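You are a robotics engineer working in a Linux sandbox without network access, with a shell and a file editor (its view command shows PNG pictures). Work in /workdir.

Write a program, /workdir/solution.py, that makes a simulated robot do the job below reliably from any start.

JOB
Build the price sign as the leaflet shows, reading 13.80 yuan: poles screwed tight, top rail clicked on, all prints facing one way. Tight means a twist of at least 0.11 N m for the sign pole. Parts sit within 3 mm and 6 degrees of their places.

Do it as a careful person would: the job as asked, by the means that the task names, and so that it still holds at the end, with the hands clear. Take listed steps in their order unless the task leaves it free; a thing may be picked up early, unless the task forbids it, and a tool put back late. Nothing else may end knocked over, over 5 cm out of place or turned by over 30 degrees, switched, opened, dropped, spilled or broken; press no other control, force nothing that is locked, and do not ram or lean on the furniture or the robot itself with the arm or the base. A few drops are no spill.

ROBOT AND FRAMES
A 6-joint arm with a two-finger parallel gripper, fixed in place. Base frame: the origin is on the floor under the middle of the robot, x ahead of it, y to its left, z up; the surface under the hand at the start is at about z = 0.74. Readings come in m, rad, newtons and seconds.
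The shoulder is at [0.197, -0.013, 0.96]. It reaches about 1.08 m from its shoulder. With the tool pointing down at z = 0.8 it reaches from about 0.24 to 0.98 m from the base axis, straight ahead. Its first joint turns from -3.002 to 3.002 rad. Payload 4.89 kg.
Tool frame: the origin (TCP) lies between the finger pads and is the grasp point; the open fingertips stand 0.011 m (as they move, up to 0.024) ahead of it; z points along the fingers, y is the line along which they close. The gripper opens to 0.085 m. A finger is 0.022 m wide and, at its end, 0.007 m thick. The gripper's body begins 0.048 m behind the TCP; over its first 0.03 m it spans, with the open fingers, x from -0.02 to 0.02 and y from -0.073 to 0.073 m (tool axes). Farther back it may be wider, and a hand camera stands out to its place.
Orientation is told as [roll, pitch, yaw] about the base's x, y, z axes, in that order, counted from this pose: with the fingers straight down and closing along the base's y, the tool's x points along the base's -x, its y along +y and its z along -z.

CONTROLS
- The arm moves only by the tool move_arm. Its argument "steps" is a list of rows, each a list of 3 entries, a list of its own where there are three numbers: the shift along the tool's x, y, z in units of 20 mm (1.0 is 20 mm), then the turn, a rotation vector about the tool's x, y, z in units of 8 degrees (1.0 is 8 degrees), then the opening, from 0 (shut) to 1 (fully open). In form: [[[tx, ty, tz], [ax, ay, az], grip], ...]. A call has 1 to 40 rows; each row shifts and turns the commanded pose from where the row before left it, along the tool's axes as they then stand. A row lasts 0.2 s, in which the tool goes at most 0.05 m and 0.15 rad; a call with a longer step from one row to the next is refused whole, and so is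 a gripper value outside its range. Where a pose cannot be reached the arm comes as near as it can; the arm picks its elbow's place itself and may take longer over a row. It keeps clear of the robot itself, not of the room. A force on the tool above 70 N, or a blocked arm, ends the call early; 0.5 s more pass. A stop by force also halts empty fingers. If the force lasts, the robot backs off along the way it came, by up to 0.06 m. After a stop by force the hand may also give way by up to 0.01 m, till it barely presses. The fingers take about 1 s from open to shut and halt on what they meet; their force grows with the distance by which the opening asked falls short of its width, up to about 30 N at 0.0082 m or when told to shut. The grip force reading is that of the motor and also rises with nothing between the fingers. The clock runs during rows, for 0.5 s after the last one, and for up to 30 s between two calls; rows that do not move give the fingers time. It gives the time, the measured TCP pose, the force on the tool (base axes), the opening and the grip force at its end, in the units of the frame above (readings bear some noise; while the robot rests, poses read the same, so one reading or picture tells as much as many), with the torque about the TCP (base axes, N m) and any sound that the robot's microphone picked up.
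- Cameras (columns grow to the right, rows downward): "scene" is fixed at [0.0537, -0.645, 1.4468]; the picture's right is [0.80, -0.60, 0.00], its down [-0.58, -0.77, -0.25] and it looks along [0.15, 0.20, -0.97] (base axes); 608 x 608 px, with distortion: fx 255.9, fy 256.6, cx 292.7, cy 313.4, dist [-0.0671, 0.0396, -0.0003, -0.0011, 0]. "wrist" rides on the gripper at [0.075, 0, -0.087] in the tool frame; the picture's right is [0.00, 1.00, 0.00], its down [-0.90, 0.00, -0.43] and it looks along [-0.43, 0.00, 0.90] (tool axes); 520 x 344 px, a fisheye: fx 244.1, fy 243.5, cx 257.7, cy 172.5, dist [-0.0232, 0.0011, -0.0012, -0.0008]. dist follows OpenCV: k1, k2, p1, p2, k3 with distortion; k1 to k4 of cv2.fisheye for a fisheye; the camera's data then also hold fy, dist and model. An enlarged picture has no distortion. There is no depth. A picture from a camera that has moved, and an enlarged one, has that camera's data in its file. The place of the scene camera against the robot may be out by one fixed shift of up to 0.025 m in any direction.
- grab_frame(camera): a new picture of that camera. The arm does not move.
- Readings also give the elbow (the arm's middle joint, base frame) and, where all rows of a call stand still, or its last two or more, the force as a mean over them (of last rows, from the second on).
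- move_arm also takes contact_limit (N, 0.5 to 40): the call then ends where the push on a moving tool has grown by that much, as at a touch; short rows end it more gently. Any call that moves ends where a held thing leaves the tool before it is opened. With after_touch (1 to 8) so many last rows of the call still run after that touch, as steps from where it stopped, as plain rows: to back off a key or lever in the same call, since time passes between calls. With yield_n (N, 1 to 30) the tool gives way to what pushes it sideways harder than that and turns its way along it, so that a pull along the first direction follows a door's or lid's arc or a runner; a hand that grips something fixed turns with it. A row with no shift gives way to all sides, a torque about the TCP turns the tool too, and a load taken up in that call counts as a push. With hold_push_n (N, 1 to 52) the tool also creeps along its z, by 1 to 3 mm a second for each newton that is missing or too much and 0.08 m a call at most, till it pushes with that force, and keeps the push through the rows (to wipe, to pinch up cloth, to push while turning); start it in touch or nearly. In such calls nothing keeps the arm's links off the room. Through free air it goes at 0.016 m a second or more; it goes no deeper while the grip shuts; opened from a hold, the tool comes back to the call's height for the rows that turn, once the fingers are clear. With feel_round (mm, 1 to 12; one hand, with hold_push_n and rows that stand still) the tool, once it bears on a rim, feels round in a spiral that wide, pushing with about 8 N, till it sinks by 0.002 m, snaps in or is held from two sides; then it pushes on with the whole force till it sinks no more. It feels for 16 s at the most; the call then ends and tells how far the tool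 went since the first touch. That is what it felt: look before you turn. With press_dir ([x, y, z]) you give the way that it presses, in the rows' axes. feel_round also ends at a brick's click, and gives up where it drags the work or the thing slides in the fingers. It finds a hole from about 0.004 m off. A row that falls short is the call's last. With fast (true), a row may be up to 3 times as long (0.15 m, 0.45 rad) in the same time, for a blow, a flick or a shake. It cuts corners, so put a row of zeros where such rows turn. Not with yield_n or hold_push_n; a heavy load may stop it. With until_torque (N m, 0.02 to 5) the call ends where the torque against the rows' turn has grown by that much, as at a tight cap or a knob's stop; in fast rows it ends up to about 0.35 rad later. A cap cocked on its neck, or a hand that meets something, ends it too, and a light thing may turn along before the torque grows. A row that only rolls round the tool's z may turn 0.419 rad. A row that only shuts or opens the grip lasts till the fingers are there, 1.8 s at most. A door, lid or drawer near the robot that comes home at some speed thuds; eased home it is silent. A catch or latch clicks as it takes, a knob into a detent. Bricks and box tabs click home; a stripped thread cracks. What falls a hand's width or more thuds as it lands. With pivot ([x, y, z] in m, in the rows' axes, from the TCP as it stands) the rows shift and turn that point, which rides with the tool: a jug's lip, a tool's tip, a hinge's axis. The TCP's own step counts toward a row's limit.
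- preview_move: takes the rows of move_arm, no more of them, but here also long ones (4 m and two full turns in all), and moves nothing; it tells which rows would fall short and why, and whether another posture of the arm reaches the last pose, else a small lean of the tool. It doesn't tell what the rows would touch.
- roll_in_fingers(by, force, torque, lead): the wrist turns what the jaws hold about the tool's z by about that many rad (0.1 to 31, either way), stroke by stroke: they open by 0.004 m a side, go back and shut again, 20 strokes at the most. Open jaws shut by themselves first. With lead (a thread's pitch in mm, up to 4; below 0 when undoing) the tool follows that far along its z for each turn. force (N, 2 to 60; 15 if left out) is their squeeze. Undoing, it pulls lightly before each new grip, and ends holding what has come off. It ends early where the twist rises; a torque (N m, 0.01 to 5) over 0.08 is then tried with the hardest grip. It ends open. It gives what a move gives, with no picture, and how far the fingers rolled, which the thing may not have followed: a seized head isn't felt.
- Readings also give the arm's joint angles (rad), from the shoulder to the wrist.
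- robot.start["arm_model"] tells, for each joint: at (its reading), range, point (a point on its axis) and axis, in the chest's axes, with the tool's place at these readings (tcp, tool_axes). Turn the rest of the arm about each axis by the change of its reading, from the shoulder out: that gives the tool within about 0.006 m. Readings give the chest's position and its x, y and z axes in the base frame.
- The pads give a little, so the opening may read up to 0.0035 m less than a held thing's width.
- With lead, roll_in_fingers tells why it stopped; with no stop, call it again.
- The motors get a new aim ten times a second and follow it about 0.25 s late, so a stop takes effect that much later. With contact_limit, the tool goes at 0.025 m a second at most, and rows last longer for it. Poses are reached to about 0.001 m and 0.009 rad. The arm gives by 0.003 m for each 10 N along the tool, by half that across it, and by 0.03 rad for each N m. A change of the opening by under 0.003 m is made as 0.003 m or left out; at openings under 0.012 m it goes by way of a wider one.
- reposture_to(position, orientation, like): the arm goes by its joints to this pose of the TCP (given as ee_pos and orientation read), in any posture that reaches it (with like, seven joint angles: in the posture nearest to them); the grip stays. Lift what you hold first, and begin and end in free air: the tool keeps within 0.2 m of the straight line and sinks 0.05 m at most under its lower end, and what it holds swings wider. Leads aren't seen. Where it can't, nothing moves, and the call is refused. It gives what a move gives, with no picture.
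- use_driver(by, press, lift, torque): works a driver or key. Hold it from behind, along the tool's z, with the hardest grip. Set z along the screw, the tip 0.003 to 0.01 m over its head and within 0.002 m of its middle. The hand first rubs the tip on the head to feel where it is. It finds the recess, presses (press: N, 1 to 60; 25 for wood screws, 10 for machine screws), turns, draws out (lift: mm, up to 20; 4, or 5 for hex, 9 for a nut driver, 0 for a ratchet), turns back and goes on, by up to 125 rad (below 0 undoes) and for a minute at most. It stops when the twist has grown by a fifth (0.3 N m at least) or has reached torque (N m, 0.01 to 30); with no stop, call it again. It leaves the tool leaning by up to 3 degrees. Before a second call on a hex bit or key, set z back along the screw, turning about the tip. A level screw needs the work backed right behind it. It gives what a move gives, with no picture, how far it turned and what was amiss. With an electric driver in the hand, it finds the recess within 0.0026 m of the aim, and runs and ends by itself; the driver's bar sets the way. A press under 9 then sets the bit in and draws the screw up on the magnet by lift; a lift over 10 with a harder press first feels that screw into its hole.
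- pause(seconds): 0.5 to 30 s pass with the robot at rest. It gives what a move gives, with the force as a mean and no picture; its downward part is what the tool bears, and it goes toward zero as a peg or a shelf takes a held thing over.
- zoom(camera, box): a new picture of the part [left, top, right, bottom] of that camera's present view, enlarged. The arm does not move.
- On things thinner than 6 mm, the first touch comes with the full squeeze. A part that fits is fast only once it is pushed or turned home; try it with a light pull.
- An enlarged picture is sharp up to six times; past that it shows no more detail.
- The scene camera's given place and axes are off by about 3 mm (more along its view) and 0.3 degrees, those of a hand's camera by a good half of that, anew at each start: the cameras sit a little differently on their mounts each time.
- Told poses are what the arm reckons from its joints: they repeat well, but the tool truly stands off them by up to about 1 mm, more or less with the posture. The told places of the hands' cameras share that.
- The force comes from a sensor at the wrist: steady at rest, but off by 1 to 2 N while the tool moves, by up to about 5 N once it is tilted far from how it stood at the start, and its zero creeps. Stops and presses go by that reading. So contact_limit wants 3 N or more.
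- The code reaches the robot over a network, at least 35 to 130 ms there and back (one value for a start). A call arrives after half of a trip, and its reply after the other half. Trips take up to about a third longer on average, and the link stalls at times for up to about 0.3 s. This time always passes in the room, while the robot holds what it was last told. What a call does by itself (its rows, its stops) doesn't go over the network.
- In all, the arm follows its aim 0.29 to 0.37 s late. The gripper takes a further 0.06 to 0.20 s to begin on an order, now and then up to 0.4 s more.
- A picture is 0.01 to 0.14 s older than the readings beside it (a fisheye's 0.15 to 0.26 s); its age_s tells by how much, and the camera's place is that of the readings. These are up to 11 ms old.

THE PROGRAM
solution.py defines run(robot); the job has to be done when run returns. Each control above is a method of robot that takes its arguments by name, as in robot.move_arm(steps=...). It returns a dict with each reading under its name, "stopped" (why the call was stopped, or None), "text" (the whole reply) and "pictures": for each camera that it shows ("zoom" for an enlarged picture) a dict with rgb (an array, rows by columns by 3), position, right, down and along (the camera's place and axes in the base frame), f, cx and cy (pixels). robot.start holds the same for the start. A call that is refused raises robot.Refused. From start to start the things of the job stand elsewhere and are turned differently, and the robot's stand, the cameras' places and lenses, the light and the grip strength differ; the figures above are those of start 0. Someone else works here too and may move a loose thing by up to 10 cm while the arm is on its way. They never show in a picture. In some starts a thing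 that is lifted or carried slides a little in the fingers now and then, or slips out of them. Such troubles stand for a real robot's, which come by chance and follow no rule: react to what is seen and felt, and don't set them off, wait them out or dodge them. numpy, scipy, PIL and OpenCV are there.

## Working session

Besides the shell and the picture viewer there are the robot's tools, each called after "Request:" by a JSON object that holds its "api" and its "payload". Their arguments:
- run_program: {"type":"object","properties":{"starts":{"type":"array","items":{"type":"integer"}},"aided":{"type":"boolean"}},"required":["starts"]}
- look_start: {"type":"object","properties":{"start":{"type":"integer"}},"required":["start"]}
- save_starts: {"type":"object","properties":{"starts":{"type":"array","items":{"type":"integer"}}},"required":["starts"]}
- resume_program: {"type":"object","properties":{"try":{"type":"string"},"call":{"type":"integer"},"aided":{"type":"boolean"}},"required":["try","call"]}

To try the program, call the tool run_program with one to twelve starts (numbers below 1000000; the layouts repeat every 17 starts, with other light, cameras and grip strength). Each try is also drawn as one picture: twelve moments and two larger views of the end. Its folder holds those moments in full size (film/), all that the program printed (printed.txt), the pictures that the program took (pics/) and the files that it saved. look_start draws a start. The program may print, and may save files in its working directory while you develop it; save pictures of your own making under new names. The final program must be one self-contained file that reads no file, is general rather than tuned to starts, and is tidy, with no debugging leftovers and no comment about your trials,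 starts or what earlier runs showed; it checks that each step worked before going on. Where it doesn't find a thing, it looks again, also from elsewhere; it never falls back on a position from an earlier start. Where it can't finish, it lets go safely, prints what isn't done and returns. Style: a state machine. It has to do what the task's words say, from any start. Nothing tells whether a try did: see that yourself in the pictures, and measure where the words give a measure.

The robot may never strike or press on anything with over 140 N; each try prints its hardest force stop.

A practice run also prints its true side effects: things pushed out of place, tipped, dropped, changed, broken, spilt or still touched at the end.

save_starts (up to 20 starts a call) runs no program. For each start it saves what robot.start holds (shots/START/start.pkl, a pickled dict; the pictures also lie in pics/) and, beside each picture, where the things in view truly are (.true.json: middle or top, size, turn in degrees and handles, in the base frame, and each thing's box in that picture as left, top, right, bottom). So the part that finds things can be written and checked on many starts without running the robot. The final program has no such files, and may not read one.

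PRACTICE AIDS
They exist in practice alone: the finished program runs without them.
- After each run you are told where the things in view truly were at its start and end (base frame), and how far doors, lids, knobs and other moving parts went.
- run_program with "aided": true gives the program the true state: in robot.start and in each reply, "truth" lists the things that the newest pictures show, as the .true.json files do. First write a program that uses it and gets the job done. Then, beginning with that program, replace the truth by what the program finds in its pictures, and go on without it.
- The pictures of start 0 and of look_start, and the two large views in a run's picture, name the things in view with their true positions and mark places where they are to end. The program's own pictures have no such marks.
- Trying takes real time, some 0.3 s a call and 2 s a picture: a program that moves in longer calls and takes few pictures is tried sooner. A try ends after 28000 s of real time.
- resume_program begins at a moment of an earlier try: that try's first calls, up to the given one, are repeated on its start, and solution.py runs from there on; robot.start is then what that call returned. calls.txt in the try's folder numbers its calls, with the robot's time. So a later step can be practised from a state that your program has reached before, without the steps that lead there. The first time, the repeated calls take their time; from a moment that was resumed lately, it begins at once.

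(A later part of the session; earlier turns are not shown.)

```bash
cd /workdir; cat src/h_table.py src/h_zsearch.py src/h_zzprints.py; cat dev/log.py dev/lg dev/tr dev/fm.py dev/lib.py dev/t_x.py dev/sub.py dev/mk.sh
```

```text
class Table:
    """The table top as some views show it: its outline, its bare places, and the walls that may stand round it."""

    CELL, HALF = 0.006, 1.5

    def __init__(self, views, inside):
        g = np.arange(-self.HALF, self.HALF, self.CELL)
        grid = np.stack(np.broadcast_arrays(g, g[:, None], TABLE), -1)
        layers = []
        for view in views:
            uv = view.project(grid).astype(np.float32)
            layers.append((view.colours(uv), cv2.remap(1 - view.cover([], 6), uv, None, cv2.INTER_NEAREST) > 0))
        red, blue = np.hstack([chroma(rgb[known]) for rgb, known in layers])
        counts = cv2.GaussianBlur(np.histogram2d(red, blue, 160, [[-0.8, 0.8]] * 2)[0], (0, 0), 1.5)
        peaks = np.argwhere((counts == cv2.dilate(counts, np.ones((9, 9)))) & (counts > 0.25 * counts.max()))
        views[0].camera.tint = peaks[peaks[:, 1].argmax()] * 0.01 - 0.795
        bare = np.max([views[0].likeness(cv2.blur(rgb, (3, 3)), "table") * known for rgb, known in layers], 0)
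        self.bare = cv2.morphologyEx((bare > 0.5).astype(np.uint8), cv2.MORPH_OPEN, np.ones((5, 5), np.uint8))
        _, labels, stats, _ = cv2.connectedComponentsWithStats(cv2.dilate(self.bare, np.ones((9, 9), np.uint8)))
        self.bare[labels != 1 + stats[1:, cv2.CC_STAT_AREA].argmax()] = 0
        (x, y), size, angle = cv2.minAreaRect(cv2.findNonZero(self.bare))
        self.T = flat(x * self.CELL - self.HALF, y * self.CELL - self.HALF, TABLE, angle * DEG)
        self.half = np.array(size) * self.CELL / 2
        sides = [(s * self.T[:3, k], self.half[k]) for k in (0, 1) for s in (-1, 1)]
        sides = [(normal, normal @ self.T[:3, 3] + half) for normal, half in sides]
        self.walls = [(normal, offset) for normal, offset in sides if (inside @ normal).max() < offset - 0.12]

    @property
    def extent(self):
        corners = apply(self.T, box_corners((*-self.half, 0), (*self.half, 0)))
        return corners.min(0), corners.max(0)

    def depth(self, pts):
        """How far inside the table's edges points lie."""
        return (self.half - np.abs(apply(inv(self.T), pts)[..., :2])).min(-1)

    def backs(self, view):
        """The pixels of a view behind which the table lies."""
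        mask = np.zeros(view.size[::-1], np.uint8)
        s = np.linspace(-1, 1, 60)
        uv = view.project(apply(self.T, np.stack(np.broadcast_arrays(s * (self.half[0] - 0.012),
                                                                     s[:, None] * (self.half[1] - 0.012), 0.0), -1)))
        for quad in np.stack([uv[1:, 1:], uv[1:, :-1], uv[:-1, :-1], uv[:-1, 1:]], 2).reshape(-1, 4, 2):
            if quad.min() > -9e3:
                cv2.fillConvexPoly(mask, np.round(quad).astype(np.int32), 1)
        return mask

    def lattice(self, pitch):
        """Points spread evenly over the top, row by row and to and fro."""
        nx, ny = np.ceil(2 * self.half / pitch).astype(int)
        cells = [(i if j % 2 else nx - 1 - i, j) for j in range(ny) for i in range(nx)]
        xy = ((np.array(cells) + 0.5) / (nx, ny) * 2 - 1) * self.half
        return apply(self.T, np.insert(xy, 2, 0, axis=1))


# ---------------------------------------------------------------- searching

class Evidence:
    """How much each pixel of some views speaks for (up to 1) or against (down to -1) a thing of one colour."""

    def __init__(self, views, colour, others, table):
        self.views, self.maps, self.known = views, [], []
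        for view in views:
            bare = view.bareness(view.smooth)
            like = 1 - bare if colour == "paper" else view.likeness(view.smooth, colour)
            if colour == "grey":
                glare = view.glare * (1 - np.maximum(view.likeness(view.smooth, "wood"), view.likeness(view.smooth, "yellow")))
                like, bare = np.maximum(like, glare), bare * (1 - glare)
            if colour in ("grey", "paper", "wood"):
                like = cv2.morphologyEx(like * table.backs(view), cv2.MORPH_OPEN, np.ones((5, 5), np.uint8))
            alike = [o for o in others if colour in (o.shape.colour, "paper")]
            explained = view.cover(alike, 3) | view.cover([o for o in others if o.shape is LEAFLET], 9)
            for base in (o for o in alike if o.shape is BASE):
                top = view.cover([base], 0) > view.cover([], 0)
                if top.any():
                    explained[top & (view.smooth[..., 1] > 1.5 * np.median(view.smooth[top, 1]))] = 0
            known = (1 - view.cover([], 3)).astype(np.float32)
            against = bare + 0.25 * (1 - like) * (1 - bare) * table.backs(view)
            self.maps.append(cv2.blur(known * (like * (1 - explained) - against), (3, 3)).astype(np.float32))
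            self.known.append(known)

    def at(self, pts):
        """The mean evidence at points, over the views that show them."""
        total, count = 0, 0.3
        for view, evidence, known in zip(self.views, self.maps, self.known):
            uv = view.project(pts.reshape(len(pts), -1, 3)).astype(np.float32)
            total = total + cv2.remap(evidence, uv, None, cv2.INTER_LINEAR)
            count = count + cv2.remap(known, uv, None, cv2.INTER_LINEAR)
        return (total / count).reshape(pts.shape[:-1])

    def overlap(self, shape, T):
        """The evidence within a shape's silhouettes, and how many pixels they have."""
        pts, total, area = apply(T, shape.hulls[0]), 0.0, 1e-9
        for view, evidence, known in zip(self.views, self.maps, self.known):
            uv = view.project(pts)
            seen = uv[uv[:, 0] > -9e3]
            if len(seen):
                lo, hi = (np.clip(a, 0, view.size).astype(int) for a in (seen.min(0), seen.max(0) + 2))
                if np.all(hi > lo):
                    mask = fill(np.zeros((hi - lo)[::-1], np.uint8), shape, uv - lo) > 0
                    total += evidence[lo[1]:hi[1], lo[0]:hi[0]][mask].sum()
                    area += known[lo[1]:hi[1], lo[0]:hi[0]][mask].sum()
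        return total, area

    def polish(self, shape, T, loose):
        """Shift and turn a pose while its overlap grows; a loose thing may also rise and lean."""
        best = self.overlap(shape, T)[0]
        for step in np.array((1, 0.5, 0.25)) * max(4 * MM, shape.radius / 15):
            for _ in range(8):
                before = best
                for k, sign in itertools.product(range(6) if loose else (0, 1, 5), (1, -1)):
                    x = sign * step * np.eye(6)[k] / np.repeat((1, shape.radius), 3)
                    about = pose(None, apply(T, shape.middle))
                    trial = about @ twist(x) @ inv(about) @ T
                    score = self.overlap(shape, trial)[0]
                    if score > best and (not loose or apply(trial, shape.hulls[0])[:, 2].min() > TABLE - 3 * MM):
                        best, T = score, trial
                if best == before:
                    break
        return T

    def search(self, shape, lo, hi, loose=False):
        """Likely poses of a shape between two corners, best first, each with the share of it that the evidence fills."""
        cell = max(4 * MM, shape.radius / 25)
        rim = int(2 * shape.radius / cell) + 2
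        lo, hi = np.array([lo[0], lo[1], TABLE]), np.array([hi[0], hi[1], TABLE + min(2 * shape.radius, 0.27)])
        hi[2] = TABLE + 0.2 if loose else min(hi[2], TABLE + shape.high[2] + cell)
        volume = self.at(np.stack(np.meshgrid(*map(np.arange, lo, hi, [cell] * 3), indexing="ij"), -1))
        seeds = np.argwhere(volume > 0.25)
        volume = np.pad(volume, rim, constant_values=-0.3)
        strides = np.array(volume.strides) // volume.itemsize
        pts = shape.skin[np.random.default_rng(0).permutation(len(shape.skin))[:90]]
        anchor = pts[np.linalg.norm(pts - shape.middle, axis=1).argmin()]
        found = []
        for R in attitudes(shape, loose):
            height = -((shape.hulls[0] - anchor) @ R[2]).min()
            rise_by = seeds[:, 2] * cell - height
            at = seeds[(rise_by >= -cell / 2) & (loose | (rise_by < cell / 2))]
            if len(at):
                offsets = np.round((pts - anchor) @ R.T / cell).astype(int) @ strides
                scores = volume.ravel()[((at + rim) @ strides)[:, None] + offsets].mean(1) - 0.002 * at[:, 2]
                for _ in range(2):
                    k = scores.argmax()
                    p = lo + at[k] * cell
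                    p[2] = max(p[2], TABLE + height) if loose else TABLE + height
                    found.append((scores[k], pose(R, p - R @ anchor)))
                    scores[np.linalg.norm(at - at[k], axis=1) * cell < shape.radius] = -1
        found = [T for score, T in sorted(found, key=lambda f: -f[0])[:150] if score > 0]
        found = distinct(shape, sorted(found, key=lambda T: -self.overlap(shape, T)[0]), 8)
        found = sorted((self.polish(shape, T, loose) for T in found), key=lambda T: -self.overlap(shape, T)[0])
        return [(T, np.divide(*self.overlap(shape, T))) for T in distinct(shape, found, 5)]


def attitudes(shape, loose):
    """The ways in which a shape may stand, lie or, if loose, lean."""
    rolls, pitches = {POLE: (90, 0), FRAME: (0, 96, -96), RAIL: (0, 90, -90)}.get(shape, (0,)), (0,)
    if shape in (TILE, CARD, STAR):
        rolls = (0, 90)
    if loose:
        rolls = (0, 25, 50, 70, 90, 110) if shape is POLE else (0, 30, -30, 60, -60, 90, -90)
        pitches = (0, 25, -25, 55, -55, 90, -90) if shape in (TILE, STAR) else (0,) if shape is POLE else (0, 10, -10)
    count = 60 if shape.radius > 0.07 else 24
    return [turn(EZ * k * 2 * math.pi / count) @ turn(EX * roll * DEG) @ turn(EY * pitch * DEG)
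            for roll in rolls for pitch in pitches for k in range(1 if shape is POLE and roll == 0 else count)]


def distinct(shape, poses, most):
    """The first few poses that differ from each other in more than their symmetry."""
    kept = []
    for T in poses:
        if len(kept) < most and all(misplaced(shape, U, T)[0] > 0.25 * shape.radius or
                                    misplaced(shape, U, T)[1] > 20 * DEG for U in kept):
            kept.append(T)
    return kept


def flipped(shape, T, axis):
    return T @ pose(None, shape.middle) @ pose(turn(axis * math.pi)) @ pose(None, -shape.middle)


def lookalikes(shape, T):
    """The poses at which a shape has the same outline as at T."""
    turns = {TILE: (EX, EY, EZ), CARD: (EX, EY, EZ), STAR: (EZ,), BASE: (EZ,), STAND: (EZ,)}.get(shape, ())
    return [T] + [flipped(shape, T, axis) for axis in turns]


def rivals(shape, T):
    """The poses at which a shape's outline is only nearly the same as at T."""
    if shape is POLE:
        return [flipped(shape, T, EX) @ pose(p=EZ * shift * MM) for shift in (0, 14)]
    return [flipped(shape, T, EZ)] if shape in (FRAME, RAIL) else []


def misplaced(shape, A, B):
    """Distance and angle between two poses of a shape, as far as its outline shows them."""
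    distance = float(np.linalg.norm(apply(A, shape.middle) - apply(B, shape.middle)))
    if shape is POLE:
        return distance, math.acos(min(1.0, max(-1.0, A[:3, 2] @ B[:3, 2])))
    return distance, min(apart(A, T)[1] for T in lookalikes(shape, B))


# ---------------------------------------------------------------- reading prints

SEGMENTS = {"a": (-7, 47, 7, 47), "b": (8.5, 45, 8.5, 30), "c": (8.5, 28, 8.5, 13), "d": (-7, 11, 7, 11),
            "e": (-8.5, 28, -8.5, 13), "f": (-8.5, 45, -8.5, 30), "g": (-7, 29, 7, 29), "i": (0, 46, 0, 12),
            "j": (0, 29, 0, 12), "k": (-7.5, 44, 0, 30), "l": (7.5, 44, 0, 30), "m": (-7, 21, 7, 21)}
GLYPHS = {"0": "abcdef", "1": "i", "2": "abdeg", "3": "abcdg", "4": "bcfg", "5": "acdfg", "6": "acdefg", "7": "abc",
          "8": "abcdefg", "9": "abcdfg", "Y": "gjklm"}


@functools.lru_cache(maxsize=None)
def prints_of(shape):
    """Points on the front face, and how dark each print makes them."""
    x, z = np.meshgrid(np.arange(-14, 15.0), np.arange(5, 54.0)) if shape is TILE else \
        np.meshgrid(np.arange(-76, 77.0, 2), np.arange(4, 57.0, 2))

    def stroke(x0, z0, x1, z1, width):
        s = np.clip(((x - x0) * (x1 - x0) + (z - z0) * (z1 - z0)) / ((x1 - x0) ** 2 + (z1 - z0) ** 2), 0, 1)
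        return rise(np.hypot(x - x0 - s * (x1 - x0), z - z0 - s * (z1 - z0)), width / 2 + 1.5, width / 2 - 1.5)

    if shape is TILE:
        prints = {glyph: 0.75 * np.max([stroke(*SEGMENTS[k], 5.5) for k in keys], 0) for glyph, keys in GLYPHS.items()}
    else:
        prints = {"name": 0.6 * (x < -39) * (z > 13) + 0.25 * (np.abs(x - 20) < 47) * (np.abs(z - 36) < 17)}
    return np.stack([x * MM, np.full(x.shape, shape.low[1]), z * MM], -1), prints


def ink(shape, T, views, others):
    """How dark the front face is at a pose, point by point, and how well each point was seen."""
    pts = apply(T, prints_of(shape)[0])
    total, weight = 0, np.zeros(pts.shape[:2])
    for view in views:
        eye, uv = view.pose[:3, 3], view.project(pts)
        facing = -T[:3, 1] @ unit(eye - pts.mean((0, 1)))
        if facing > 0.25:
            screens = list(others) + view.hand + view.load
            seen = view.within(uv) & ~hidden(eye, pts.reshape(-1, 3), screens, MM).reshape(weight.shape)
            seen = cv2.erode(seen.astype(np.uint8), np.ones((3, 3), np.uint8))
            seen[seen.mean(1) < 0.7] = 0
            green = view.colours(uv)[..., 1]
            paper = np.percentile(green * seen, 92, axis=1, keepdims=True)
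            total = total + facing ** 2 * seen * np.clip(1 - green / (paper + 1), 0, 1)
            weight += facing ** 2 * seen
    return total / np.maximum(weight, 1e-6), np.minimum(1, weight / 0.3)


def read(shape, T, views, others):
    """What is printed on a part (None if the views do not tell), and its pose with the print upright and in front."""
    poses = lookalikes(shape, T)
    faces = [ink(shape, U, views, others) for U in poses]
    found = []
    for k in range(4):
        (front, seen), (back, behind) = faces[k], faces[k ^ 3]
        for name, expected in prints_of(shape)[1].items():
            misfit = np.mean(seen * (front - expected) ** 2) + np.mean(behind * back ** 2)
            found.append(((misfit + 0.002) * (2 if k else 1), name, k))
    misfit, name, k = min(found)
    clear = faces[k][1].mean() > 0.3 and all(misfit < 0.75 * f[0] for f in found if f[1] != name and f[2] == k)
    return name if clear else None, poses[k]

import re as _re, builtins as _b, time as _t, pickle as _pk, traceback as _tb
_LOG=open('log.txt','w'); _T0=_t.time()
def print(*a,**k):
    _b.print(*a,file=_LOG,flush=True)
    if a and isinstance(a[0],str) and _re.match('[A-Z_]+: |Not done|The sign|CRASH',a[0]): _b.print(*a)
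np.set_printoptions(precision=1,suppress=True,linewidth=200)
class Logged:
    def __init__(self,robot):
        self._r=robot; self.start=robot.start; self.Refused=robot.Refused; self.n=0; self.last=robot.start
    def __getattr__(self,name):
        if name.startswith('_'): raise AttributeError(name)
        f=getattr(self._r,name)
        def call(**k):
            r=f(**k); self.n+=1; self.last=r if 't' in r else self.last
            if name in('zoom','grab_frame'): print(f'  [{self.n}]',name,k)
            elif name!='preview_move':
                keep=[l for l in r['text'].split('\n') if not _re.match('joint|elbow|chest|orient|mean force|ft_torque|grasp_force',l)]
                print(f'  [{self.n}]',name,{a:(len(b) if a=='steps' else b) for a,b in k.items() if a!='press_dir'},'; '.join(keep).replace('; the commanded pose',';cp')[:430])
            return r
        return call
_NF=[0]
def save_fit(fit,tag=''):
    ims=[]
    for v,m in list(zip(fit.views,fit.matches))[:3]:
        im=np.ascontiguousarray(v.rgb).copy()
        if len(m[0]):
            r,_,_,sc=residuals(v,fit.T,m); uv=v.project(apply(fit.T,m[0]))
            for p,w,e,s,kd in zip(uv,m[3],r,sc,m[4]):
                c=((0,255,0) if kd==0 else (0,255,255)) if (w>0 and abs(e)<0.45*MM+0.8/s) else (255,0,255)
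                cv2.circle(im,tuple(int(a) for a in np.round(np.clip(p,-1e3,1e3)*16)),18,c,-1,cv2.LINE_AA,4)
        ims.append(cv2.resize(im,(520,520)))
    _NF[0]+=1; cv2.imwrite(f'f{_NF[0]:03d}.jpg',np.hstack(ims)[...,::-1]); return _NF[0]
SHAPE_NAMES={globals()[n]:n for n in 'BASE STAND POLE FRAME TILE RAIL CARD STAR TILE_HOLDER CARD_HOLDER LEAFLET'.split()}
_trusted=trusted
def trusted(fit):
    import sys
    ok=_trusted(fit); d=untwist(inv(fit.guess)@fit.T)
    print('      fit',save_fit(fit),sys._getframe(1).f_code.co_name,SHAPE_NAMES[fit.shape],'OK' if ok else 'BAD','%.2f'%fit.share,fit.count,d[:3]*1000,d[3:]/DEG); return ok
def _wrap(cls,name,show):
    f=getattr(cls,name)
    def g(self,*a,**k):
        r=f(self,*a,**k); s=show(self,r,*a)
        if s: print('    ',name,s)
        return r
    setattr(cls,name,g)
_wrap(Hand,'height',lambda s,r,p:'%.1f off %s'%(r*1000,untwist(inv(p.T)@s.arm.pose@s.arm.load.T)[:2]*1000))
_wrap(Job,'error',lambda s,r,p,g:r[0]<0.03 and '%s %.1f %.1f %.1f°'%(p.name,r[0]*1000,r[1]*1000,r[2]/DEG))
_wrap(Job,'plan',lambda s,r:'%s rough=%s w=%.0f open=%s goal=%s carrier=%s z=%s p=%s'%(s.part.name,s.leg[2].grasp.rough,s.leg[2].grasp.width*1000,[round(h.opening*1000) for h in (s.leg[0],s.leg[2]) if h],s.leg[1] is s.goal,s.leg[1].carrier and s.leg[1].carrier.name,s.leg[2].grasp.G[:3,2],s.leg[2].grasp.G[:3,3]*1000))
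_wrap(Scene,'discover',lambda s,r,v:' '.join('%s(%.0f,%.0f)'%(p.name,*(p.middle[:2]*1000)) for p in s.parts if p.on is None))
_wrap(Scene,'guesses',lambda s,r,p,*a:p.name+' '+' '.join(str(np.round(apply(T,p.shape.middle)*1000).astype(int)) for T in r))
_read=read
def read(shape,T,views,others):
    r=_read(shape,T,views,others); print('      read',r[0],'' if r[1] is T else 'FLIPPED'); return r
_calibrate=calibrate
def calibrate(v):
    r=_calibrate(v); print('     cal %.2f'%r,untwist(v[0].camera.fix)*1000); return r
def _state(name):
    f=getattr(Job,name)
    def g(self):
        print('==',name,'call',self.robot.n,'t %.0f'%self.robot.last['t'],'real %.0f'%(_t.time()-_T0)); return f(self)
    setattr(Job,name,g)
for _s in State:
    if _s is not State.END: _state(_s.name.lower())
def run(robot):
    job=Job(Logged(robot))
    if 'prepare' in globals(): prepare(job)
    try: job.run()
    except Exception: print('CRASH '+_tb.format_exc())
#!/bin/bash
# condensed log: drop plain moves/pictures
f=$(ls -d /workdir/runs/$1* | head -1)/log.txt
grep -v -E "^  \[[0-9]+\] (zoom|pause|grab_frame)|== next|hold_push_n': 2\}" $f | grep -v -P "^  \[[0-9]+\] move_arm \{'steps': [0-9]+\} t:.*finger_gap: [0-9.-]+$" | sed -E "s/ee_pos: //; s/ft_force: /F/; s/finger_gap: /gap /; s/move_arm \{'steps': /mv{/; s/'//g; s/stopped in row ([0-9]+): the force on the tool changed by as much as was asked.*/TOUCH \1/; s/the tool went since the first touch:/went/; s/contact_limit: /cl/; s/hold_push_n: /push/; s/ t: [0-9.]+;//; s/ real [0-9]+//; s/^ +/ /; s/  +/ /g" | uniq | cut -c1-${2:-250}
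#!/bin/bash
# context round each trouble: dev/tr RUN before after
/workdir/dev/lg $1 ${4:-170} | grep -v "== next" | grep -E -B${2:-8} -A${3:-10} "^[A-Z_]+: |^CRASH"
import sys,glob,cv2,numpy as np
run=sorted(glob.glob('/workdir/runs/'+sys.argv[1]+'*'))[0]; size=int(sys.argv[2]); cols=int(sys.argv[3]); ims=[]
for a in sys.argv[4:]:
    if a[0]=='p': f=glob.glob(f'{run}/pics/{int(a[1:]):03d}_*.png')[0]
    elif a[0]=='m': f=sorted(glob.glob(f'{run}/film/*.png'))[int(a[1:])]
    else: f=(glob.glob(f'{run}/f{int(a):03d}.jpg')+glob.glob(f'{run}/*/f{int(a):03d}.jpg'))[0]
    im=cv2.imread(f); n=max(1,im.shape[1]//im.shape[0]) if a[0] not in 'pm' else 1
    for x in np.array_split(im,n,1):
        x=cv2.resize(x,(size,size*x.shape[0]//x.shape[1]),interpolation=cv2.INTER_AREA); cv2.putText(x,a,(3,16),0,0.55,(0,255,255),2); ims.append(x)
W=np.zeros((size*((len(ims)+cols-1)//cols),size*cols,3),np.uint8)
for k,x in enumerate(ims): W[k//cols*size:k//cols*size+x.shape[0],k%cols*size:(k%cols+1)*size]=x[:size]
cv2.imwrite('/workdir/pics/m.png',W)
import pickle,glob,time,sys,json
from PIL import Image
exec(compile(''.join(open(f).read() for f in sorted(glob.glob('/workdir/src/[a-z]_*.py')))+open('/workdir/dev/truth.py').read(),'/tmp/all.py','exec'))
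open('/tmp/all.py','w').write(''.join(open(f).read() for f in sorted(glob.glob('/workdir/src/[a-z]_*.py'))))
np.set_printoptions(precision=2,suppress=True,linewidth=200)
def mkview(rgb,told,focal,centre,cam):
    return View(dict(rgb=rgb,right=told[:3,0],down=told[:3,1],along=told[:3,2],position=told[:3,3],f=focal[0],fy=focal[1],cx=centre[0],cy=centre[1]),cam)
def loadpic(f):
    f=f[:-4] if f.endswith('.png') else f
    d=json.load(open(f+'.json')); d={k:(np.array(v) if isinstance(v,list) else v) for k,v in d.items()}
    d['rgb']=np.array(Image.open(f+'.png').convert('RGB')); return d
def draw_fit(fit,k,gain=1.0,up=1):
    v=fit.views[k]; m=fit.matches[k]
    im=cv2.resize(np.clip(v.rgb*float(gain),0,255).astype(np.uint8),None,fx=up,fy=up,interpolation=cv2.INTER_CUBIC)
    if len(m[0]):
        r,_,_,sc=residuals(v,fit.T,m); uv=v.project(apply(fit.T,m[0]))
        for p,w,e,s,kd in zip(uv,m[3],r,sc,m[4]):
            c=((0,255,0) if kd==0 else (0,255,255)) if (w>0 and abs(e)<0.45*MM+0.8/s) else (255,0,255)
            cv2.circle(im,tuple(np.round(((p+0.5)*up-0.5)*16).astype(int)),16,c,-1,cv2.LINE_AA,4)
    return im
def draw_thing(im,v,th,c=(0,255,0)):
    e=Edges(th,v)
    for p in v.project(apply(th.T,e.local)): cv2.circle(im,tuple(np.round(p*16).astype(int)),14,c,-1,cv2.LINE_AA,4)
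    return im
def grid(ims,cols,size,f='/workdir/pics/m.png',labels=None):
    ims=[cv2.resize(i,(size,int(i.shape[0]*size/i.shape[1])),interpolation=cv2.INTER_AREA) for i in ims]
    H=max(i.shape[0] for i in ims); W=np.zeros((H*((len(ims)+cols-1)//cols),cols*size,3),np.uint8)
    for k,i in enumerate(ims):
        if labels: cv2.putText(i,str(labels[k]),(3,14),0,0.45,(255,255,0),1,cv2.LINE_AA)
        W[k//cols*H:k//cols*H+i.shape[0],k%cols*size:(k%cols+1)*size]=i
    Image.fromarray(W).save(f)
class Data:
    def __init__(s,run):
        s.run=run; s.tr,vs,s.inside,fv,close=pickle.load(open(run+'/log.pkl','rb')); s.cam=Camera()
        s.views=[unpack(d,s.cam) for d in vs]; s.table=Table(s.views,s.inside)
        s.fv=[unpack(d,s.cam) for d in fv]; s.close={k:[unpack(d,s.cam) for d in v] for k,v in close.items()}
        s.things={k:truth_thing(t) for k,t in s.tr.items()}
RUNS=sorted(glob.glob('/workdir/runs/02[01]_*'))
def scene_of(r):
    d=Data(r); calibrate(d.fv); sc=Scene.__new__(Scene); sc.table=d.table; shp=dict(INVENTORY); shp.update({'tile':TILE,'name card':CARD,'starburst':STAR})
    sc.parts=[Part(n,shp[n],T) for n,T in pickle.load(open(r+'/found.pkl','rb'))]; return d,sc
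exec(open('/workdir/dev/lib.py').read())
for sh in MOVED: print(len(grasps_of(sh)),sum(g.rough for g in grasps_of(sh)))
# lying plates: finger clearance
d,sc=scene_of(RUNS[0]); kin=Kinematics(pickle.load(open('/workdir/shots/18/start.pkl','rb')))
class A: pass
sc.arm=A(); sc.arm.kin=kin
base=sc.named('base'); goalF=base.T@at(0,0,82)
for sh,name,off,e in ((TILE,'tile',(0,0,82+15.6),40),(CARD,'name card',(-21.7,0,82+86),13),(STAR,'starburst',(92,0,82+86),20),(RAIL,'top rail',(0,0,82+75.6),8),(FRAME,'frame',(0,0,82),14)):
    part=sc.named(name); keep=part.T
    if sh in (TILE,CARD,STAR):
        h=sc.named('tile holder' if sh is TILE else 'card holder'); part.home=Place(h,inv(h.T)@part.T,12,6)
    spot=sc.bare_spots(0.15,part.middle)[0]
    for yaw in range(0,360,60):
        T=pose(turn(EZ*yaw*DEG)@turn(EX*(96 if sh is FRAME else 90)*DEG),spot)@pose(p=-sh.middle); part.T=shifted(T,-lowest(sh,T)*EZ); goal=Place(base,at(*off),e,5); out=[]; t0=time.time()
        try:
            for _ in range(3):
                here=holds(sc.obstacles(part),grasps_of(sh),twins(sh,part.T),0.045)
                a,p,b=next_leg(sc,part,goal,here,collections.Counter()); part.T=b.T
                out.append('%d:%s/%.0f'%(len(here),'goal' if p is goal else p.carrier.name if p.carrier else 'table',math.acos(np.clip(b.T[2,2],-1,1))/DEG))
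                if p is goal: break
        except Trouble as ex: out.append('FAIL %d'%len(here))
        print(name,yaw,out,'%.1fs'%(time.time()-t0),flush=True)
    part.T=keep
def sub(f,a,b,n=1):
    f='/workdir/src/'+f if '/' not in f else f
    s=open(f).read(); assert a in s,(f,a); assert n!=1 or s.count(a)==1,(f,a,s.count(a)); open(f,'w').write(s.replace(a,b))
def cut(f,a,b,new):
    f='/workdir/src/'+f if '/' not in f else f
    s=open(f).read(); i=s.index(a); j=len(s) if b is None else s.index(b,i); open(f,'w').write(s[:i]+new+s[j:])
#!/bin/bash
cd /workdir; cat "$@" > solution.py; python3 -m py_compile solution.py
```

```bash
cd /workdir; cat runs/032_start23*/printed.txt | head -30; dev/tr 032_start23 32 14 200 | head -120
```

```text
PLACE: the name card does not go into its place
CHECK: the name card does not sit in its place
RECOVER: the top rail was not found
RECOVER: the top rail was not found
RECOVER: the top rail was not found
RECOVER: the top rail was not found
RECOVER: the top rail was not found
RECOVER: the top rail was not found
RECOVER: the top rail was not found
Not done: put in the name card; put in the starburst.
 [536] mv{10, cl4} [0.3601, 0.6999, 0.9824]; F[0.5, 0.0, -0.1]; gap 0.004; TOUCH 3
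 height 14.2 off [-0.6 0.4]
 [537] mv{5, push8, feel_round: 3} [0.3609, 0.699, 0.9736]; F[0.4, 0.0, 0.8]; gap 0.004; went [0.0005, -0.0008, -0.0085]; stopped in row 5: it sank and bears again, or is held from two sides;cp is now
 height 5.8 off [-5.2 0.2]
 [539] mv{6, cl4} [0.3608, 0.699, 0.9736]; F[0.1, 0.0, 0.8]; gap 0.004; TOUCH 3
 height 5.8 off [-5.3 0.1]
 fit 90 inspect CARD OK 0.90 44 [ 0.5 0.1 -0.1] [-0.1 -0.2 0. ]
 fit 91 line_up RAIL OK 1.00 67 [-0.5 0.5 -0. ] [ 0.1 -0.1 0.2]
 height 17.3 off [-0.5 0.2]
 [546] mv{12, cl4} [0.3596, 0.7011, 0.9807]; F[0.7, 0.1, 0.8]; gap 0.004; TOUCH 6
 height 12.4 off [-0.7 0.1]
 [547] mv{5, push8} [0.3601, 0.701, 0.9798]; F[0.6, -1.9, 7.2]; gap 0.004
 height 11.9 off [-1. 0.4]
 [549] mv{9, cl4} [0.36, 0.7013, 0.9801]; F[0.7, -0.3, 1.1]; gap 0.004; TOUCH 3
 height 11.8 off [-1. 0.4]
 [550] mv{5, push8, feel_round: 3} [0.3613, 0.7002, 0.9734]; F[0.5, -0.1, 0.6]; gap 0.004; went [0.0013, -0.0008, -0.0065]; stopped in row 5: it sank and bears again, or is held from two sides;cp is n
 height 5.3 off [-3.4 -0.1]
 [552] mv{6, cl4} [0.3612, 0.7002, 0.9734]; F[0.8, 0.1, 0.8]; gap 0.004; TOUCH 4
 height 5.3 off [-3.4 -0.1]
 fit 92 inspect CARD OK 0.96 46 [-0. 0. 0.1] [-0. 0.4 -0. ]
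 fit 93 line_up RAIL OK 1.00 66 [-0.2 -0.2 -0. ] [ 0.1 -0. 0. ]
 height 18.5 off [-0. -0.1]
 [559] mv{12, cl4} [0.3592, 0.7016, 0.9791]; F[0.3, -0.2, 1.2]; gap 0.004; TOUCH 7
 height 11.0 off [-0.4 0.2]
 [560] mv{5, push8} [0.3596, 0.7014, 0.9784]; F[0.3, -2.1, 6.4]; gap 0.004
 height 10.7 off [-0.5 0.3]
 [562] mv{8, cl4} [0.3593, 0.7015, 0.9784]; F[0.5, 0.1, 0.5]; gap 0.004; TOUCH 3
 height 10.3 off [-0.7 0.2]
 [563] mv{5, push8, feel_round: 3} [0.36, 0.7, 0.9731]; F[-0.5, -2.9, 7.7]; gap 0.004; went [0.0003, -0.0016, -0.0051]
 height 5.2 off [-2.9 0.1]
 [565] mv{6, cl4} [0.3595, 0.7, 0.9731]; F[0.1, -0.3, 0.5]; gap 0.004; TOUCH 3
 height 5.2 off [-3. 0.]
PLACE: the name card does not go into its place
== recover call 566 t 1209
 fit 94 inspect CARD OK 1.00 50 [-1.4 0.1 -0.5] [-0. 1. -0.]
 fit 95 settle FRAME OK 0.87 175 [ 0.6 -0.3 0.2] [-0.1 0. -0.2]
 fit 96 settle RAIL OK 0.90 207 [ 0.1 -0.3 -0. ] [ 0.1 0.1 -0.2]
== plan call 577 t 1226
 plan name card rough=False w=4 open=[22] goal=True carrier=top rail z=[ 0.2 -0. -1. ] p=[ 0.5 0. 60.4]
== place call 577 t 1226
 fit 97 inspect CARD OK 0.92 44 [-0.1 -0. 0.1] [0. 0.1 0.1]
 fit 98 line_up RAIL OK 1.00 69 [ 0.1 0.1 -0.1] [ 0.1 -0. -0.1]
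 height 18.2 off [0.3 0.3]
 [585] mv{12, cl4} [0.3594, 0.6998, 0.979]; F[0.7, -0.3, 1.2]; gap 0.004; TOUCH 7
 height 10.5 off [-0.1 0.2]
 [586] mv{5, push8} [0.3598, 0.6998, 0.978]; F[1.1, -2.0, 7.4]; gap 0.004
 height 10.2 off [-0.4 0.3]
 [588] mv{8, cl4} [0.3593, 0.6999, 0.9784]; F[0.4, 0.0, 0.5]; gap 0.004; TOUCH 3
 height 9.9 off [-0.7 0.2]
 [589] mv{5, push8, feel_round: 3} [0.3595, 0.6982, 0.9727]; F[0.0, 2.7, 7.9]; gap 0.004; went [-0.0001, -0.0016, -0.0053]
 height 4.5 off [ 0.4 -0.8]
 [591] mv{5, cl4} [0.3603, 0.6967, 0.9728]; F[1.0, -0.2, 0.5]; gap 0.004; TOUCH 3
 height 4.3 off [ 0.3 -0.4]
== check call 593 t 1266
 fit 99 settle RAIL OK 0.82 207 [ 0.2 0.2 -0.4] [0.3 0. 0.9]
 guesses name card [393 699 922] [377 696 936]
 fit 100 settle CARD OK 0.57 138 [0.7 2.3 1.7] [ 5.4 -2.8 -1.4]
 read name 
 error name card 16.8 0.4 7.6°
CHECK: the name card does not sit in its place
== recover call 601 t 1277
 fit 101 settle FRAME OK 0.98 261 [ 0.6 -0. 0.2] [-0.2 -0.5 0.4]
 guesses top rail 
 fit 102 settle RAIL BAD 0.30 82 [-0. 0. 0.1] [-0.5 0.2 -0.5]
 fit 103 settle STAND OK 0.98 185 [ 0.9 -0.1 -0.3] [-0.1 0.1 -0.1]
 fit 104 settle FRAME OK 0.99 326 [-0.8 0. -0.1] [ 0. -0. -0.1]
 fit 105 settle FRAME OK 0.97 260 [-0.3 -0.2 0.2] [ 0. -0. 0.1]
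 guesses top rail 
 fit 106 settle RAIL BAD 0.30 82 [-0. 0. 0.2] [-0.3 0.3 -0.5]
 guesses top rail 
RECOVER: the top rail was not found
== recover call 693 t 1408
 guesses top rail 
RECOVER: the top rail was not found
== recover call 761 t 1491
 guesses top rail 
RECOVER: the top rail was not found
== recover call 829 t 1575
 guesses top rail 
RECOVER: the top rail was not found
== recover call 897 t 1658
 guesses top rail 
RECOVER: the top rail was not found
== recover call 965 t 1743
 guesses top rail 
RECOVER: the top rail was not found
== recover call 1033 t 1827
 guesses top rail 
RECOVER: the top rail was not found
== give_up call 1101 t 1911
Not done: put in the name card; put in the starburst.
== park call 1101 t 1911
```

```bash
cd /workdir; dev/lg 032_start23 200 | grep -B22 -A6 "\[536\]"; python3 dev/fm.py 032_start23 400 4 90 91 94 96 99 100 102
```

```text
== check call 500 t 1085
 fit 83 settle FRAME OK 0.86 190 [ 0.4 -0.3 0.5] [-0. 0.3 0.3]
 fit 84 settle RAIL OK 0.90 217 [-0.2 -0.5 0.1] [ 0.3 -0.3 -0.2]
 error top rail 0.6 0.1 0.4°
Done: click on the top rail.
== find call 508 t 1097
 fit 85 settle CARD_HOLDER OK 0.94 360 [0.4 0.1 0.1] [ 0.1 -0.1 -0. ]
 fit 86 settle CARD OK 0.99 168 [-0. 0.1 0.6] [0.1 0.1 0.1]
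 read name 
== plan call 516 t 1110
 plan name card rough=False w=4 open=[22, 22] goal=True carrier=top rail z=[ 0. 0. -1.] p=[ 0. 0. 60.4]
== take call 516 t 1110
 fit 87 approach CARD OK 1.00 112 [ 0.7 -0.4 0.1] [ 0.2 -0.1 -0. ]
 [523] mv{7, cl7} [0.6689, 0.5704, 0.8111]; F[-0.2, -0.6, 0.8]; gap 0.0236
== place call 525 t 1125
 fit 88 inspect CARD OK 1.00 50 [-6.2 -0.2 0.5] [0.1 3.3 0.3]
 fit 89 line_up RAIL OK 1.00 65 [ 0.5 0.1 -0.2] [ 0. -0. -0.1]
 height 18.1 off [-0.7 0.1]
 [533] mv{12, cl4} [0.3598, 0.6999, 0.9829]; F[0.3, -0.1, 0.7]; gap 0.004; TOUCH 5
 height 14.7 off [-0.2 0. ]
 [534] mv{5, push8} [0.3603, 0.6997, 0.9824]; F[0.6, -2.9, 7.1]; gap 0.004
 height 14.5 off [-0.4 0.4]
 [536] mv{10, cl4} [0.3601, 0.6999, 0.9824]; F[0.5, 0.0, -0.1]; gap 0.004; TOUCH 3
 height 14.2 off [-0.6 0.4]
 [537] mv{5, push8, feel_round: 3} [0.3609, 0.699, 0.9736]; F[0.4, 0.0, 0.8]; gap 0.004; went [0.0005, -0.0008, -0.0085]; stopped in row 5: it sank and bears again, or is held from two sides;cp is now
 height 5.8 off [-5.2 0.2]
 [539] mv{6, cl4} [0.3608, 0.699, 0.9736]; F[0.1, 0.0, 0.8]; gap 0.004; TOUCH 3
 height 5.8 off [-5.3 0.1]
 fit 90 inspect CARD OK 0.90 44 [ 0.5 0.1 -0.1] [-0.1 -0.2 0. ]
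```

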